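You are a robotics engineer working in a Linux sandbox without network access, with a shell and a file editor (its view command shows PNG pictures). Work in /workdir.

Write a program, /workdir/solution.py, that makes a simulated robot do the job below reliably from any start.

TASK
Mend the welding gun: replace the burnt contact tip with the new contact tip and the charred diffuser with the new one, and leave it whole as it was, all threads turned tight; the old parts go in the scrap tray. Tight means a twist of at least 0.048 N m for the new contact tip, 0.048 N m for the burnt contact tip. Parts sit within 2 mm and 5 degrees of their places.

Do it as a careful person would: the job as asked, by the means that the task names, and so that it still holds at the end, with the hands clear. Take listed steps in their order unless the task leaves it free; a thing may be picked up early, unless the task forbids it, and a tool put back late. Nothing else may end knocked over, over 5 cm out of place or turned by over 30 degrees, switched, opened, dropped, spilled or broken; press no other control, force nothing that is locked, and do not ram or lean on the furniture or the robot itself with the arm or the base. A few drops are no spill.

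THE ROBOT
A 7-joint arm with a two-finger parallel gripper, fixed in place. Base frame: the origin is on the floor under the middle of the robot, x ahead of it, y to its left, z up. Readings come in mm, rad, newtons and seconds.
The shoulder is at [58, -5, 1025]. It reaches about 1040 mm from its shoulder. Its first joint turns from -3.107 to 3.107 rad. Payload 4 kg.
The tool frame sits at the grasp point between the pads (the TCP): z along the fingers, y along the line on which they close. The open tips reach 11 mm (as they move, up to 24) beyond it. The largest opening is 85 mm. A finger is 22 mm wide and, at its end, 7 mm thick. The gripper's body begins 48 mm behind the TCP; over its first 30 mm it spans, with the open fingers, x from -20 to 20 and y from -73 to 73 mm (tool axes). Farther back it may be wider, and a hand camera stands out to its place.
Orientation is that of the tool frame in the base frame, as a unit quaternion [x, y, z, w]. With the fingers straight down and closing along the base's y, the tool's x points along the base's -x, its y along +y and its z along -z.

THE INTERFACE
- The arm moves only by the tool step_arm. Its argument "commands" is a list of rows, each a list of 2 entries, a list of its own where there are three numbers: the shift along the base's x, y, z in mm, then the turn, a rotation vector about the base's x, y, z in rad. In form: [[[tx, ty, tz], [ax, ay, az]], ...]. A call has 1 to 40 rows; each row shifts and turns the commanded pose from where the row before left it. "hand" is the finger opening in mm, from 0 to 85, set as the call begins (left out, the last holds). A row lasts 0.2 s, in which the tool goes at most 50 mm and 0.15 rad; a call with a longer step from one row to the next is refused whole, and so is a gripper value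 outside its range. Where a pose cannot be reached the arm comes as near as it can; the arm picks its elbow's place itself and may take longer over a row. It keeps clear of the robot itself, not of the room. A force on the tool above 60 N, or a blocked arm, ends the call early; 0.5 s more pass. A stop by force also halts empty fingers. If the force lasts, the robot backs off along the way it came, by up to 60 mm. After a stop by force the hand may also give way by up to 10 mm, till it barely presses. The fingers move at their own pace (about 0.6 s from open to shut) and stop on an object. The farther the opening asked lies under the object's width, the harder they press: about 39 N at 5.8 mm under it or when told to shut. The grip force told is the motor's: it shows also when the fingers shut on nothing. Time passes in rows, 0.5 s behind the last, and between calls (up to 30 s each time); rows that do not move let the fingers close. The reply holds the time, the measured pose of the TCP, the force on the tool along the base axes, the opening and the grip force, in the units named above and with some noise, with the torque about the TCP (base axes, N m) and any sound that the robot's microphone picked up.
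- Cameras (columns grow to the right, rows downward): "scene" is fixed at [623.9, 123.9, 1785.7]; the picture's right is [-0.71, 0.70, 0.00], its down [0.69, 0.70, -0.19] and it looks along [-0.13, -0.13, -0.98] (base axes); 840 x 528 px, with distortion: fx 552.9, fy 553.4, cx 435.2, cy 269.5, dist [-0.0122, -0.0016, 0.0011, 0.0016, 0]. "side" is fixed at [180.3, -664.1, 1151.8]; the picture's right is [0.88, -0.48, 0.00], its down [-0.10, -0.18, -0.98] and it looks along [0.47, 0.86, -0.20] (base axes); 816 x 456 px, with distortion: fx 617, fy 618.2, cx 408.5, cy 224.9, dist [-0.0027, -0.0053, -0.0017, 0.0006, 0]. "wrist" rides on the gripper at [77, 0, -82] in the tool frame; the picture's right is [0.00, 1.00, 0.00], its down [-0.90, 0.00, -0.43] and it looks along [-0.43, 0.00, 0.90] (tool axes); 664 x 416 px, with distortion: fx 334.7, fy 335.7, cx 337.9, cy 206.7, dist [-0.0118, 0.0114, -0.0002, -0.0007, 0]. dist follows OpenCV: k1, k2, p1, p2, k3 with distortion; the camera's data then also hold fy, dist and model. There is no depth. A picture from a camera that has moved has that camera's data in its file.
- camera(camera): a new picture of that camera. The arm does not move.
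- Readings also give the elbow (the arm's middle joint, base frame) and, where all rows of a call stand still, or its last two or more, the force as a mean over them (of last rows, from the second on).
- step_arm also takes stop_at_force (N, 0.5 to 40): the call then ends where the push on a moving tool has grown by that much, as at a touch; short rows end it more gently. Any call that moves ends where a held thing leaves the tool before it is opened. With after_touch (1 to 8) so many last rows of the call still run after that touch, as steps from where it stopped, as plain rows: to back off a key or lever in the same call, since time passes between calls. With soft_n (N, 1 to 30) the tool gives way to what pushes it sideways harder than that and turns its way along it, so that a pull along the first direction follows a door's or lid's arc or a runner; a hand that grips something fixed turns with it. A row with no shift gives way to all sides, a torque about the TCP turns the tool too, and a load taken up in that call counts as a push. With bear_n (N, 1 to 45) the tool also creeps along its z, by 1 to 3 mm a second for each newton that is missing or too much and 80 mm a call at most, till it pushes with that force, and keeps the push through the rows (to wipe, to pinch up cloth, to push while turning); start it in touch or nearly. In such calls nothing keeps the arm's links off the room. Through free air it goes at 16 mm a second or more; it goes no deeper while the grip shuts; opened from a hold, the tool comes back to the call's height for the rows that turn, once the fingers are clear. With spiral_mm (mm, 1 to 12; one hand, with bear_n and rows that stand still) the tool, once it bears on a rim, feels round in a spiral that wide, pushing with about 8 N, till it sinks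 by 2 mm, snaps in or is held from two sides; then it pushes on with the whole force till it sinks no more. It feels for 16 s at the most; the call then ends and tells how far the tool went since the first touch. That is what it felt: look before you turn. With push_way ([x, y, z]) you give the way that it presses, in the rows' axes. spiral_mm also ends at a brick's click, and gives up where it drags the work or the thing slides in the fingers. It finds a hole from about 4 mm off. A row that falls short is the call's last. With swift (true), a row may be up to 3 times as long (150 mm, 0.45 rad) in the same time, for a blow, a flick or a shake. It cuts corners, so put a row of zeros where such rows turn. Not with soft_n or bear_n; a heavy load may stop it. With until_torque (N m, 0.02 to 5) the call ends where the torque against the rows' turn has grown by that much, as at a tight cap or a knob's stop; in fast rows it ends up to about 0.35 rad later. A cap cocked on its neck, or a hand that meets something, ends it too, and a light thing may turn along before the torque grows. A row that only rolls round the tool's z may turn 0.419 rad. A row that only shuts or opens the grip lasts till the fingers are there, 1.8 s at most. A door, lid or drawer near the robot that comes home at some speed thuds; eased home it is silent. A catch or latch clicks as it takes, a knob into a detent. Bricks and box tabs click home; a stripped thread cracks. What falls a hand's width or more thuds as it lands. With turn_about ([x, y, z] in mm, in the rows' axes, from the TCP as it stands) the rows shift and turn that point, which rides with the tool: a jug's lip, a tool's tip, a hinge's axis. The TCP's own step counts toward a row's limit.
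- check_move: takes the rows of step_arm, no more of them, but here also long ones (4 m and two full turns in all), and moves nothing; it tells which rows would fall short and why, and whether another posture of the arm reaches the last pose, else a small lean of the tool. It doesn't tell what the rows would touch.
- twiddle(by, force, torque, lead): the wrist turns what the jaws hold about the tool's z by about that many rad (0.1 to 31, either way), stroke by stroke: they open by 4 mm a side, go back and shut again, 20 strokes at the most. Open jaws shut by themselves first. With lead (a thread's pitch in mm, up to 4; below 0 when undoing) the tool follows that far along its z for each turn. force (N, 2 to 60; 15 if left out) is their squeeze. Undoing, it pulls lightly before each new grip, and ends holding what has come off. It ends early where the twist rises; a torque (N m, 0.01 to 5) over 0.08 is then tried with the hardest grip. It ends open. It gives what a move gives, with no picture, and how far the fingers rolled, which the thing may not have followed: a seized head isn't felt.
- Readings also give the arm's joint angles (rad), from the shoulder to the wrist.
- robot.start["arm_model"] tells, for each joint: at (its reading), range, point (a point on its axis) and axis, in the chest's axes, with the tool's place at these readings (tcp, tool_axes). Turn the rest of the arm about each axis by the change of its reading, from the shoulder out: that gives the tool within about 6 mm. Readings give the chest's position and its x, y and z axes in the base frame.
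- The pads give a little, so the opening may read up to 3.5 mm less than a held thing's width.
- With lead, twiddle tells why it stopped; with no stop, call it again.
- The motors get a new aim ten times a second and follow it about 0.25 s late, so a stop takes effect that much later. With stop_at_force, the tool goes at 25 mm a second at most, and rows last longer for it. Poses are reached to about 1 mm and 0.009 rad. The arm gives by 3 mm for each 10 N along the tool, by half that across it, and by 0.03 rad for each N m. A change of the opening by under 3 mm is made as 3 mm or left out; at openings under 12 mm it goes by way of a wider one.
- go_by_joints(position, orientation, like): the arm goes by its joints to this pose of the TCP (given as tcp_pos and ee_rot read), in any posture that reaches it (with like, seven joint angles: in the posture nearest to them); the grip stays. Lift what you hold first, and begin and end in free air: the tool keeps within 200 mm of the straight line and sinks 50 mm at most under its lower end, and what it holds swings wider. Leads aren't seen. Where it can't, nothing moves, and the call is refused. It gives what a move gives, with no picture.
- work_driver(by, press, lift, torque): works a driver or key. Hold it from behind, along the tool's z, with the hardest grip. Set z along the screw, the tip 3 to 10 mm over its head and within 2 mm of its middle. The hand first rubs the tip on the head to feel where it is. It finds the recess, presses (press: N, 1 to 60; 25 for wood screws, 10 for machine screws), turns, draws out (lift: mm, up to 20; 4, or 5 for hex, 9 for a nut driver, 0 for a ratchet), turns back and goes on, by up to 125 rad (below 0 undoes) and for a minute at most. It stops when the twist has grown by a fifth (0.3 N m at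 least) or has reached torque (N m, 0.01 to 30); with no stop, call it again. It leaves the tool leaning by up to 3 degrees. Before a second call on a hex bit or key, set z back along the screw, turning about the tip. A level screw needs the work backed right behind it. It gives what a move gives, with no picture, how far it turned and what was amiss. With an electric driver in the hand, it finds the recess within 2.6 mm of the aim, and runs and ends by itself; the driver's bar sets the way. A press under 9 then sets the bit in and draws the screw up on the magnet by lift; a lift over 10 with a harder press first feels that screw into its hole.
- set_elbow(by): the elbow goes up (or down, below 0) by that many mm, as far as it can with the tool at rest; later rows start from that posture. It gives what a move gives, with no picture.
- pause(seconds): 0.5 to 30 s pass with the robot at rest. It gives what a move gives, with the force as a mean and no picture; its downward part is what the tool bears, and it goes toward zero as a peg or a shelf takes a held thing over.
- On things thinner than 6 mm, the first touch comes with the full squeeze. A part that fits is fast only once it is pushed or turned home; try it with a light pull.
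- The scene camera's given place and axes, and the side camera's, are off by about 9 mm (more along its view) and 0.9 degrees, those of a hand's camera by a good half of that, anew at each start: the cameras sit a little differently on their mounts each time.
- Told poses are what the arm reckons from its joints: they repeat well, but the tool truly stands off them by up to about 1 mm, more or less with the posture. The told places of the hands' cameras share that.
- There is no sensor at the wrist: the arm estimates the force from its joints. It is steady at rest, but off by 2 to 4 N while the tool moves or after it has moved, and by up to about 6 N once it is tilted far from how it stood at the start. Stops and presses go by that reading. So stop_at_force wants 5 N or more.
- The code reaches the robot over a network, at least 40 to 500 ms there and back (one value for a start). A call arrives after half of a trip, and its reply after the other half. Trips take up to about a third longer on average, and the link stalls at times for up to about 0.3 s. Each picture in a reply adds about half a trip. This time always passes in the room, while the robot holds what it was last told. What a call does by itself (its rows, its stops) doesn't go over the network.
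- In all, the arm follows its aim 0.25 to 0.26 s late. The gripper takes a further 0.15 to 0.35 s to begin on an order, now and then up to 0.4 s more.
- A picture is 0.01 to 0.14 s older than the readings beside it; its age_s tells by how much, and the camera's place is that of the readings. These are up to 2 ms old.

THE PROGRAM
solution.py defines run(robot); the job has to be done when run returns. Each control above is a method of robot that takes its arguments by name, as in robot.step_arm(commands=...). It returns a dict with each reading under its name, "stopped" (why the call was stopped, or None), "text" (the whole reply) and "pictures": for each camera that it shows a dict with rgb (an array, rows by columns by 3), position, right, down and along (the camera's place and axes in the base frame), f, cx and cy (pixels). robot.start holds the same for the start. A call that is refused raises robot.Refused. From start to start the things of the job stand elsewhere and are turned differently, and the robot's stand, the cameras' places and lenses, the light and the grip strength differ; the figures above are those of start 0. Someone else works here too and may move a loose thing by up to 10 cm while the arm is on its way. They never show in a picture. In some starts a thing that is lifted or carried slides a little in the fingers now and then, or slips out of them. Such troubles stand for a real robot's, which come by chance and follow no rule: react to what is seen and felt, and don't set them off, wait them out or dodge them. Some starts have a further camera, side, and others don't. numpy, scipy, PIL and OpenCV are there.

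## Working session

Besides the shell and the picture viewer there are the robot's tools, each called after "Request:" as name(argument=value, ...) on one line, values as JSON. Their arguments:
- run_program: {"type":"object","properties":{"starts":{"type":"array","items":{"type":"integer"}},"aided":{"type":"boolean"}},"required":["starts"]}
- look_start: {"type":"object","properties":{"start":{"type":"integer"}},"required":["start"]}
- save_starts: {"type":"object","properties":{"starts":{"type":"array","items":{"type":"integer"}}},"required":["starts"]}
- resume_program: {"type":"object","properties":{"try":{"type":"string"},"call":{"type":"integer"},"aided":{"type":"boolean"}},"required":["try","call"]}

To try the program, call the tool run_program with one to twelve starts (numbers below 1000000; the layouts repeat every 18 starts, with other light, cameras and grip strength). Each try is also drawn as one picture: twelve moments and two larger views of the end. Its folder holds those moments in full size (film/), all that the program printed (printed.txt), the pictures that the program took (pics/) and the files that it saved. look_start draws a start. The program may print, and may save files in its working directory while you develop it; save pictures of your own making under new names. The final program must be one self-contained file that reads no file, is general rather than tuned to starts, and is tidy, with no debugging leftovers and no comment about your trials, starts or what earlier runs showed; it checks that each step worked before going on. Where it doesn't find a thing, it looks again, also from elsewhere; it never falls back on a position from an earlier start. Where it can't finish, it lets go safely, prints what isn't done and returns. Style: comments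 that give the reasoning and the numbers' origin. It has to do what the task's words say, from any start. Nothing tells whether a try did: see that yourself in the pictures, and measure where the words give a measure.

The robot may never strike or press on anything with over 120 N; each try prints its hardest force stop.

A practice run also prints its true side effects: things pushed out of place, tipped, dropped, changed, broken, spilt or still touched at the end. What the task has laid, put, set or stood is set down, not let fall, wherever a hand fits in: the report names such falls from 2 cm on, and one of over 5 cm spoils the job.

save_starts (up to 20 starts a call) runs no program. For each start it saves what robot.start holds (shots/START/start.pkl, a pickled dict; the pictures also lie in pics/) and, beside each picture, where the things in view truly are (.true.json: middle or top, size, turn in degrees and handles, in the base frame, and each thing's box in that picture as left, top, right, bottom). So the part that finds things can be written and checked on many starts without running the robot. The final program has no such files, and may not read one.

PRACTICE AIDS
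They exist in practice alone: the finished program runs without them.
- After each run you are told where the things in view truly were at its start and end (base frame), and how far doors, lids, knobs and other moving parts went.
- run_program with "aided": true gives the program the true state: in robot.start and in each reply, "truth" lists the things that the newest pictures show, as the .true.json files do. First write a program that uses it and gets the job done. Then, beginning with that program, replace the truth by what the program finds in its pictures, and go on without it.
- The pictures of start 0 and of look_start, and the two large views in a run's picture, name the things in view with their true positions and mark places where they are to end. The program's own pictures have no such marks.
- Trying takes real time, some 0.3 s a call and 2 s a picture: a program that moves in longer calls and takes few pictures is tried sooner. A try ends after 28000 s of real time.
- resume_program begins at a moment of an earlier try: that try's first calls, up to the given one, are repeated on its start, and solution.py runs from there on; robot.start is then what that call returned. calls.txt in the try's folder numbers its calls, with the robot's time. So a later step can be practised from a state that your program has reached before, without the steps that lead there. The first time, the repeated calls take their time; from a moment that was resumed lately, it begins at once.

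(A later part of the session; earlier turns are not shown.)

View /workdir/check_1023.png

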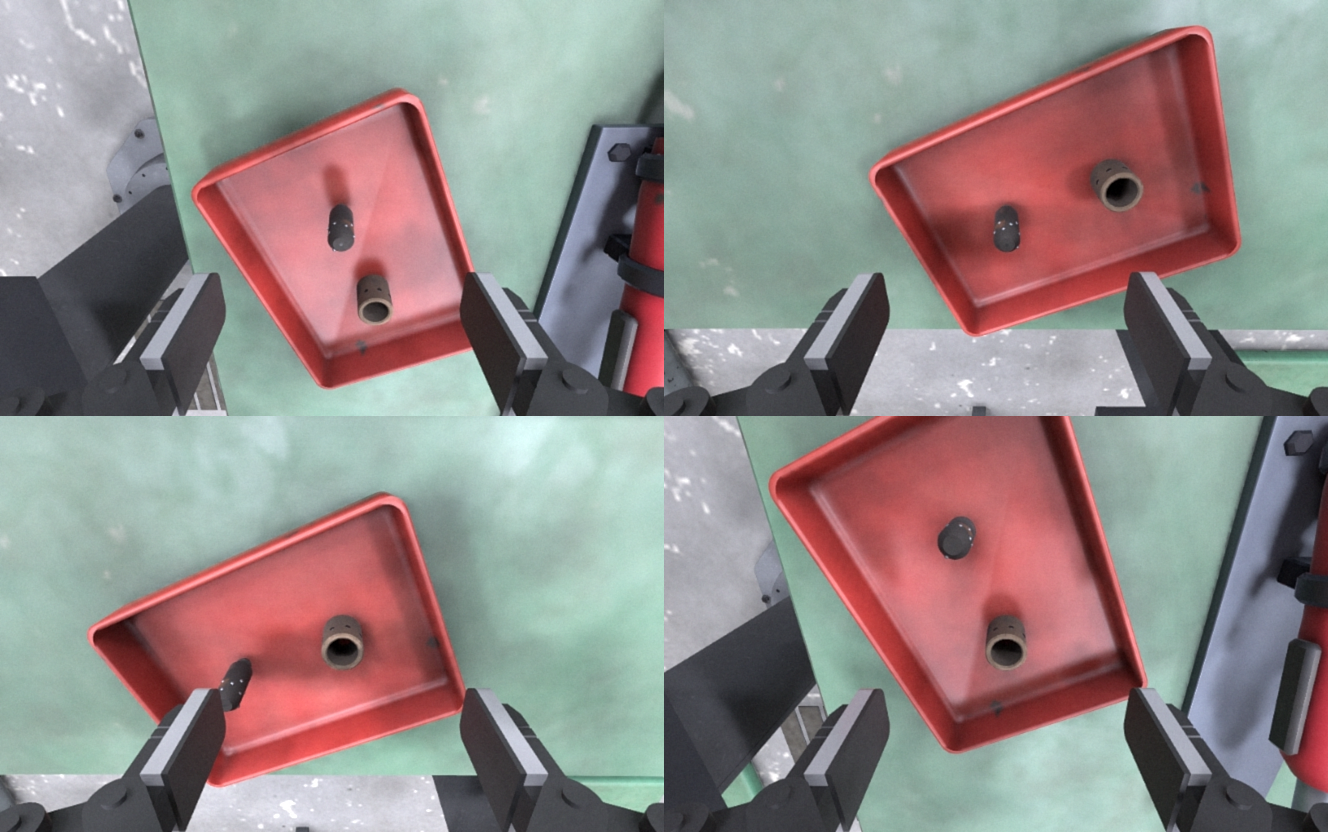

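View /workdir/runs/038_start1022/film.png

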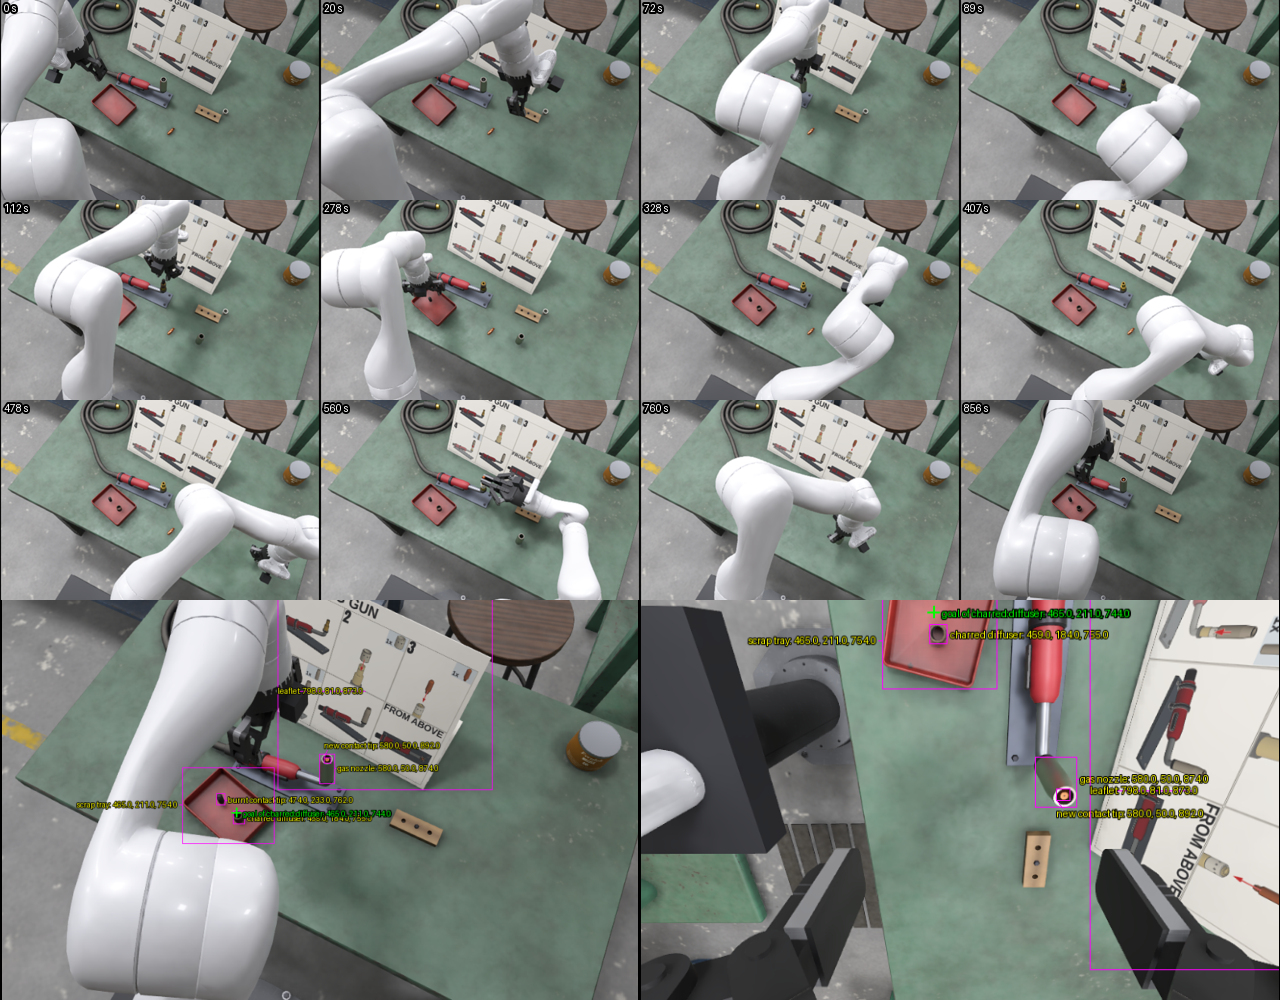

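Request:
run_program(starts=[1032,1033,1034,1035,1036,1037])

```text
start 1032: the program ran to its end; ended at 710 s after 259 calls; force stops 0; side effects: none; picture: runs/039_start1032/film.png
truly, at the start (base frame, mm): new diffuser middle [640.0, -186.0, 751.0], turned 20.0 degrees; new contact tip middle [678.0, -111.0, 746.0], turned -70.0 degrees; gas nozzle middle [580.0, 50.0, 874.0], turned -90.0 degrees; burnt contact tip middle [580.0, 50.0, 892.0], turned -90.0 degrees; scrap tray top [446.0, 172.0, 744.0], turned -70.0 degrees
truly, at the end (base frame, mm): new diffuser middle [580.0, 50.0, 869.0], turned 18.0 degrees; new contact tip middle [580.0, 50.0, 892.0], turned -78.0 degrees; gas nozzle middle [580.0, 50.0, 874.0], turned -87.0 degrees; burnt contact tip middle [438.0, 199.0, 762.0], turned -32.0 degrees; charred diffuser middle [456.0, 147.0, 755.0], turned -89.0 degrees; scrap tray top [446.0, 172.0, 744.0], turned -70.0 degrees; scrap tray middle [446.0, 172.0, 754.0], turned -70.0 degrees; leaflet middle [857.0, 76.0, 873.0], turned -97.0 degrees
The gun is mended and the old parts are in the scrap tray.

start 1033: the program ran to its end; ended at 756 s after 271 calls; force stops 0; side effects: none; picture: runs/039_start1033/film.png
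truly, at the start (base frame, mm): new diffuser middle [604.0, 110.0, 751.0], turned -149.0 degrees; new contact tip middle [669.0, 8.0, 746.0], turned 93.0 degrees; gas nozzle middle [530.0, 50.0, 874.0], turned -90.0 degrees; burnt contact tip middle [530.0, 50.0, 892.0], turned -90.0 degrees; scrap tray top [388.0, 257.0, 744.0], turned -102.0 degrees; scrap tray middle [388.0, 257.0, 754.0], turned -102.0 degrees
truly, at the end (base frame, mm): new diffuser middle [530.0, 50.0, 869.0], turned -149.0 degrees; new contact tip middle [530.0, 50.0, 892.0], turned 107.0 degrees; gas nozzle middle [530.0, 50.0, 874.0], turned -87.0 degrees; burnt contact tip middle [398.0, 281.0, 762.0], turned -150.0 degrees; charred diffuser middle [382.0, 229.0, 755.0], turned -76.0 degrees; scrap tray top [388.0, 257.0, 744.0], turned -102.0 degrees; scrap tray middle [388.0, 257.0, 754.0], turned -102.0 degrees; leaflet middle [861.0, 99.0, 873.0], turned -90.0 degrees
The gun is mended and the old parts are in the scrap tray.

start 1034: the program ran to its end; ended at 714 s after 255 calls; force stops 0; side effects: none; picture: runs/039_start1034/film.png
truly, at the start (base frame, mm): new diffuser middle [566.0, 145.0, 751.0], turned 140.0 degrees; new contact tip middle [495.0, 184.0, 746.0], turned 39.0 degrees; gas nozzle middle [580.0, 250.0, 874.0], turned -90.0 degrees; burnt contact tip middle [580.0, 250.0, 892.0], turned -90.0 degrees; scrap tray top [450.0, 336.0, 744.0], turned -77.0 degrees
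truly, at the end (base frame, mm): new diffuser middle [580.0, 250.0, 869.0], turned 140.0 degrees; new contact tip middle [580.0, 250.0, 892.0], turned -70.0 degrees; gas nozzle middle [580.0, 250.0, 874.0], turned -93.0 degrees; burnt contact tip middle [443.0, 363.0, 762.0], turned -122.0 degrees; charred diffuser middle [454.0, 309.0, 755.0], turned -75.0 degrees; scrap tray top [450.0, 336.0, 744.0], turned -77.0 degrees; leaflet middle [801.0, 191.0, 873.0], turned -80.0 degrees; scrap tray middle [450.0, 336.0, 754.0], turned -77.0 degrees
The gun is mended and the old parts are in the scrap tray.

start 1035: the program ran to its end; ended at 706 s after 256 calls; force stops 0; side effects: none; picture: runs/039_start1035/film.png
truly, at the start (base frame, mm): new diffuser middle [542.0, 8.0, 751.0], turned 83.0 degrees; new contact tip middle [603.0, -33.0, 746.0], turned -169.0 degrees; gas nozzle middle [630.0, 50.0, 874.0], turned -90.0 degrees; burnt contact tip middle [630.0, 50.0, 892.0], turned -90.0 degrees; scrap tray top [488.0, 306.0, 744.0], turned -107.0 degrees
truly, at the end (base frame, mm): new diffuser middle [630.0, 50.0, 869.0], turned 84.0 degrees; new contact tip middle [630.0, 50.0, 892.0], turned 107.0 degrees; gas nozzle middle [630.0, 50.0, 874.0], turned -88.0 degrees; burnt contact tip middle [496.0, 327.0, 762.0], turned -153.0 degrees; charred diffuser middle [478.0, 280.0, 755.0], turned -75.0 degrees; scrap tray top [488.0, 306.0, 744.0], turned -107.0 degrees; scrap tray middle [488.0, 306.0, 754.0], turned -107.0 degrees
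The gun is mended and the old parts are in the scrap tray.

start 1036: the program ran to its end; ended at 832 s after 268 calls; force stops 0; side effects: none; picture: runs/039_start1036/film.png
truly, at the start (base frame, mm): new diffuser middle [476.0, -66.0, 751.0], turned 162.0 degrees; new contact tip middle [607.0, 18.0, 746.0], turned -7.0 degrees; gas nozzle middle [680.0, 150.0, 874.0], turned -90.0 degrees; burnt contact tip middle [680.0, 150.0, 892.0], turned -90.0 degrees; scrap tray top [536.0, 376.0, 744.0], turned -71.0 degrees
truly, at the end (base frame, mm): new diffuser middle [680.0, 150.0, 869.0], turned 161.0 degrees; new contact tip middle [680.0, 150.0, 892.0], turned -89.0 degrees; gas nozzle middle [680.0, 150.0, 874.0], turned -92.0 degrees; burnt contact tip middle [524.0, 404.0, 762.0], turned 60.0 degrees; charred diffuser middle [543.0, 351.0, 755.0], turned -75.0 degrees; scrap tray top [536.0, 376.0, 744.0], turned -71.0 degrees; scrap tray middle [536.0, 376.0, 754.0], turned -71.0 degrees
The gun is mended and the old parts are in the scrap tray.

start 1037: the program ran to its end; ended at 729 s after 268 calls; force stops 0; side effects: none; picture: runs/039_start1037/film.png
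truly, at the start (base frame, mm): new diffuser middle [753.0, -14.0, 751.0], turned -159.0 degrees; new contact tip middle [533.0, 94.0, 746.0], turned -5.0 degrees; gas nozzle middle [630.0, 50.0, 874.0], turned -90.0 degrees; burnt contact tip middle [630.0, 50.0, 892.0], turned -90.0 degrees; scrap tray top [483.0, 308.0, 744.0], turned -69.0 degrees
truly, at the end (base frame, mm): new diffuser middle [630.0, 50.0, 869.0], turned -159.0 degrees; new contact tip middle [630.0, 50.0, 892.0], turned 61.0 degrees; gas nozzle middle [630.0, 50.0, 874.0], turned -88.0 degrees; burnt contact tip middle [473.0, 334.0, 762.0], turned -120.0 degrees; charred diffuser middle [492.0, 283.0, 755.0], turned -74.0 degrees; scrap tray top [483.0, 308.0, 744.0], turned -69.0 degrees; scrap tray middle [483.0, 308.0, 754.0], turned -69.0 degrees
The gun is mended and the old parts are in the scrap tray.
```

```bash
cd /workdir && for x in "1020 129" "1022 128" "1022 158" "1025 176"; do set -- $x; echo "== $1"; sed -n "$(($2-9)),$(($2+3))p" runs/038_start$1/calls.txt | cut -c1-160; done; ls runs/038_start1020/pics | grep png | tr '\n' ' ' | cut -c1-900
```

```text
== 1020
120 385.5 s step_arm
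121 386.7 s step_arm
122 388.0 s step_arm
123 389.3 s step_arm
124 391.0 s step_arm
125 393.1 s step_arm
126 393.5 s check_move
127 396.0 s step_arm
128 397.8 s step_arm
129 400.7 s pause
130 401.2 s check_move
131 405.1 s step_arm
132 407.2 s step_arm
== 1022
119 345.6 s step_arm
120 346.6 s step_arm
121 349.4 s step_arm
122 350.4 s step_arm
123 351.8 s step_arm
124 353.6 s step_arm
125 353.8 s check_move
126 357.0 s step_arm
127 358.4 s step_arm
128 361.1 s pause
129 361.3 s check_move
130 365.1 s step_arm
131 366.7 s step_arm
== 1022
149 396.2 s step_arm
150 397.8 s step_arm
151 399.8 s step_arm
152 400.0 s check_move
153 404.1 s step_arm
154 405.9 s step_arm
155 407.1 s step_arm
156 408.9 s step_arm
157 410.4 s step_arm
158 413.0 s pause
159 413.2 s check_move
160 415.2 s step_arm
161 417.0 s step_arm
== 1025
167 433.4 s step_arm
168 435.6 s step_arm
169 437.9 s step_arm
170 438.2 s check_move
171 440.7 s step_arm
172 442.8 s step_arm
173 444.3 s step_arm
174 446.2 s step_arm
175 447.9 s step_arm
176 450.6 s pause
177 450.9 s check_move
178 454.1 s step_arm
179 455.8 s step_arm
000_scene.png 000_side.png 000_wrist.png 004_wrist.png 006_wrist.png 009_wrist.png 011_wrist.png 014_wrist.png 016_wrist.png 020_wrist.png 024_wrist.png 028_wrist.png 043_wrist.png 053_wrist.png 056_wrist.png 074_wrist.png 077_wrist.png 090_wrist.png 093_wrist.png 112_wrist.png 115_wrist.png 127_wrist.png 130_wrist.png 134_wrist.png 137_wrist.png 141_wrist.png 158_wrist.png 162_wrist.png 165_wrist.png 169_wrist.png 173_wrist.png 185_wrist.png 193_wrist.png 196_wrist.png 201_wrist.png 214_wrist.png 228_wrist.png 231_wrist.png 234_wrist.png 237_wrist.png 242_wrist.png 253_wrist.png 269_wrist.png 272_wrist.png 288_wrist.png 291_wrist.png 294_wrist.png 297_wrist.png 302_wrist.png 313_wrist.png 323_wrist.png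 326_wrist.png 347_wrist.png 351_wrist.png 354_wrist.png 357_wrist.png 360_wrist.png 363_wrist.png 
```

```bash
cd /workdir && cmp solution.py full.py && cmp solution.py runs/039_start1037/solution.py && echo same; for d in runs/039_start10*; do echo "$d pause=$(grep -c pause $d/calls.txt) twiddle=$(grep -c twiddle $d/calls.txt)"; done
python - <<'E'
import glob, json, os
from PIL import Image, ImageDraw
print(open('runs/038_start1020/pics/130_wrist.json').read()[:900])
for s,c in ((1020,129),(1022,128),(1022,158),(1025,176)):
    t=[float(l.split()[1]) for l in open(f'runs/038_start{s}/calls.txt') if l.split()[0]==str(c)][0]
    print(s,c,t,[os.path.basename(f)[:3] for f in sorted(glob.glob(f'runs/038_start{s}/pics/*_wrist.png')) if c-25<int(os.path.basename(f)[:3])<c+50])
E
```

```text
same
runs/039_start1032 pause=0 twiddle=5
runs/039_start1033 pause=0 twiddle=5
runs/039_start1034 pause=0 twiddle=5
runs/039_start1035 pause=0 twiddle=5
runs/039_start1036 pause=0 twiddle=6
runs/039_start1037 pause=0 twiddle=5
{"position": [515.7, 406.8, 897.5], "right": [0.8675, 0.4974, 0.0015], "down": [0.449, -0.7843, 0.4282], "along": [0.2142, -0.3708, -0.9036], "f": 334.7, "cx": 337.9, "cy": 206.7, "fy": 335.7, "dist": [-0.0118, 0.0114, -0.0002, -0.0007, 0], "model": "radial", "age_s": 0.024}
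1020 129 400.7 ['112', '115', '127', '130', '134', '137', '141', '158', '162', '165', '169', '173']
1022 128 361.1 ['109', '112', '121', '124', '129', '132', '136', '154', '157', '160', '163']
1022 158 413.0 ['136', '154', '157', '160', '163', '186', '189', '193']
1025 176 450.6 ['153', '159', '172', '175', '179', '183', '208', '211', '215', '224']
```

```bash
cd /workdir && python - <<'E'
import glob, os
from PIL import Image, ImageDraw
rows=[(1020,[130,134,137,141,158,162]),(1022,[124,129,132,136,154,157]),(1022,[157,160,163,186,189,193]),(1025,[172,175,179,183,208,211])]
W,H=332,208
o=Image.new('RGB',(6*W,4*H))
for r,(s,ns) in enumerate(rows):
    for c,n in enumerate(ns):
        m=Image.open(f'runs/038_start{s}/pics/{n:03d}_wrist.png').convert('RGB').resize((W,H))
        ImageDraw.Draw(m).text((4,4),f'{s} {n}',fill=(255,255,0))
        o.paste(m,(c*W,r*H))
o.save('check_pauses.png')
E
echo done
```

```text
done
```

View /workdir/check_pauses.png

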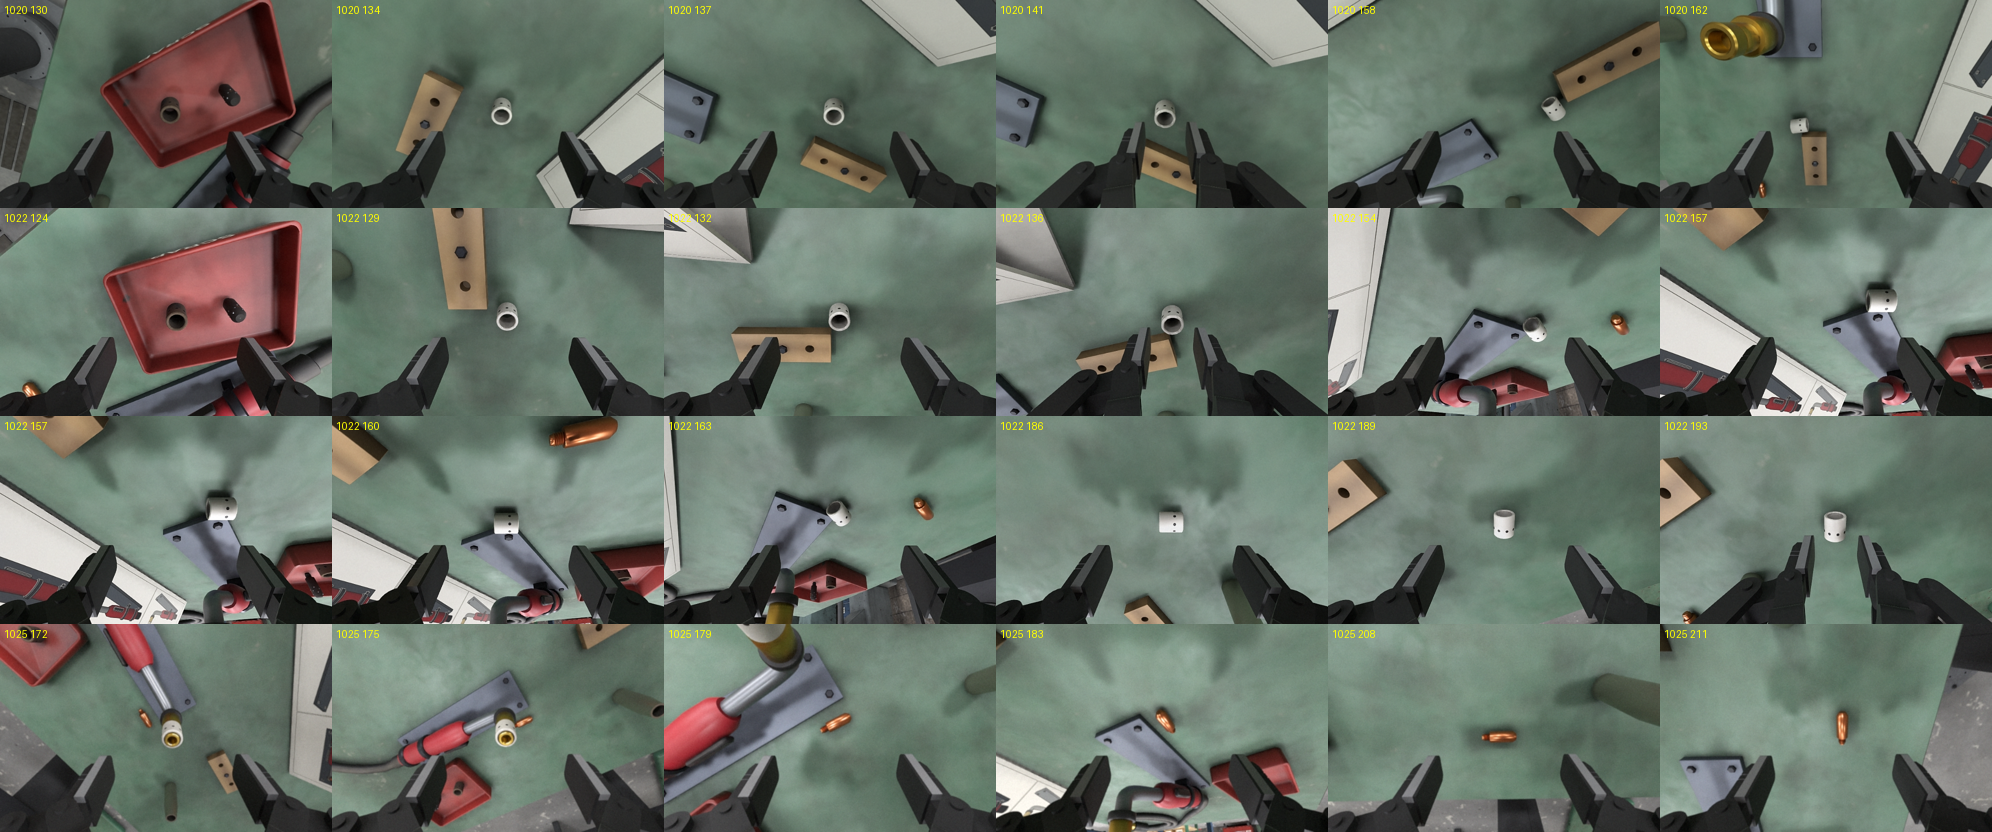

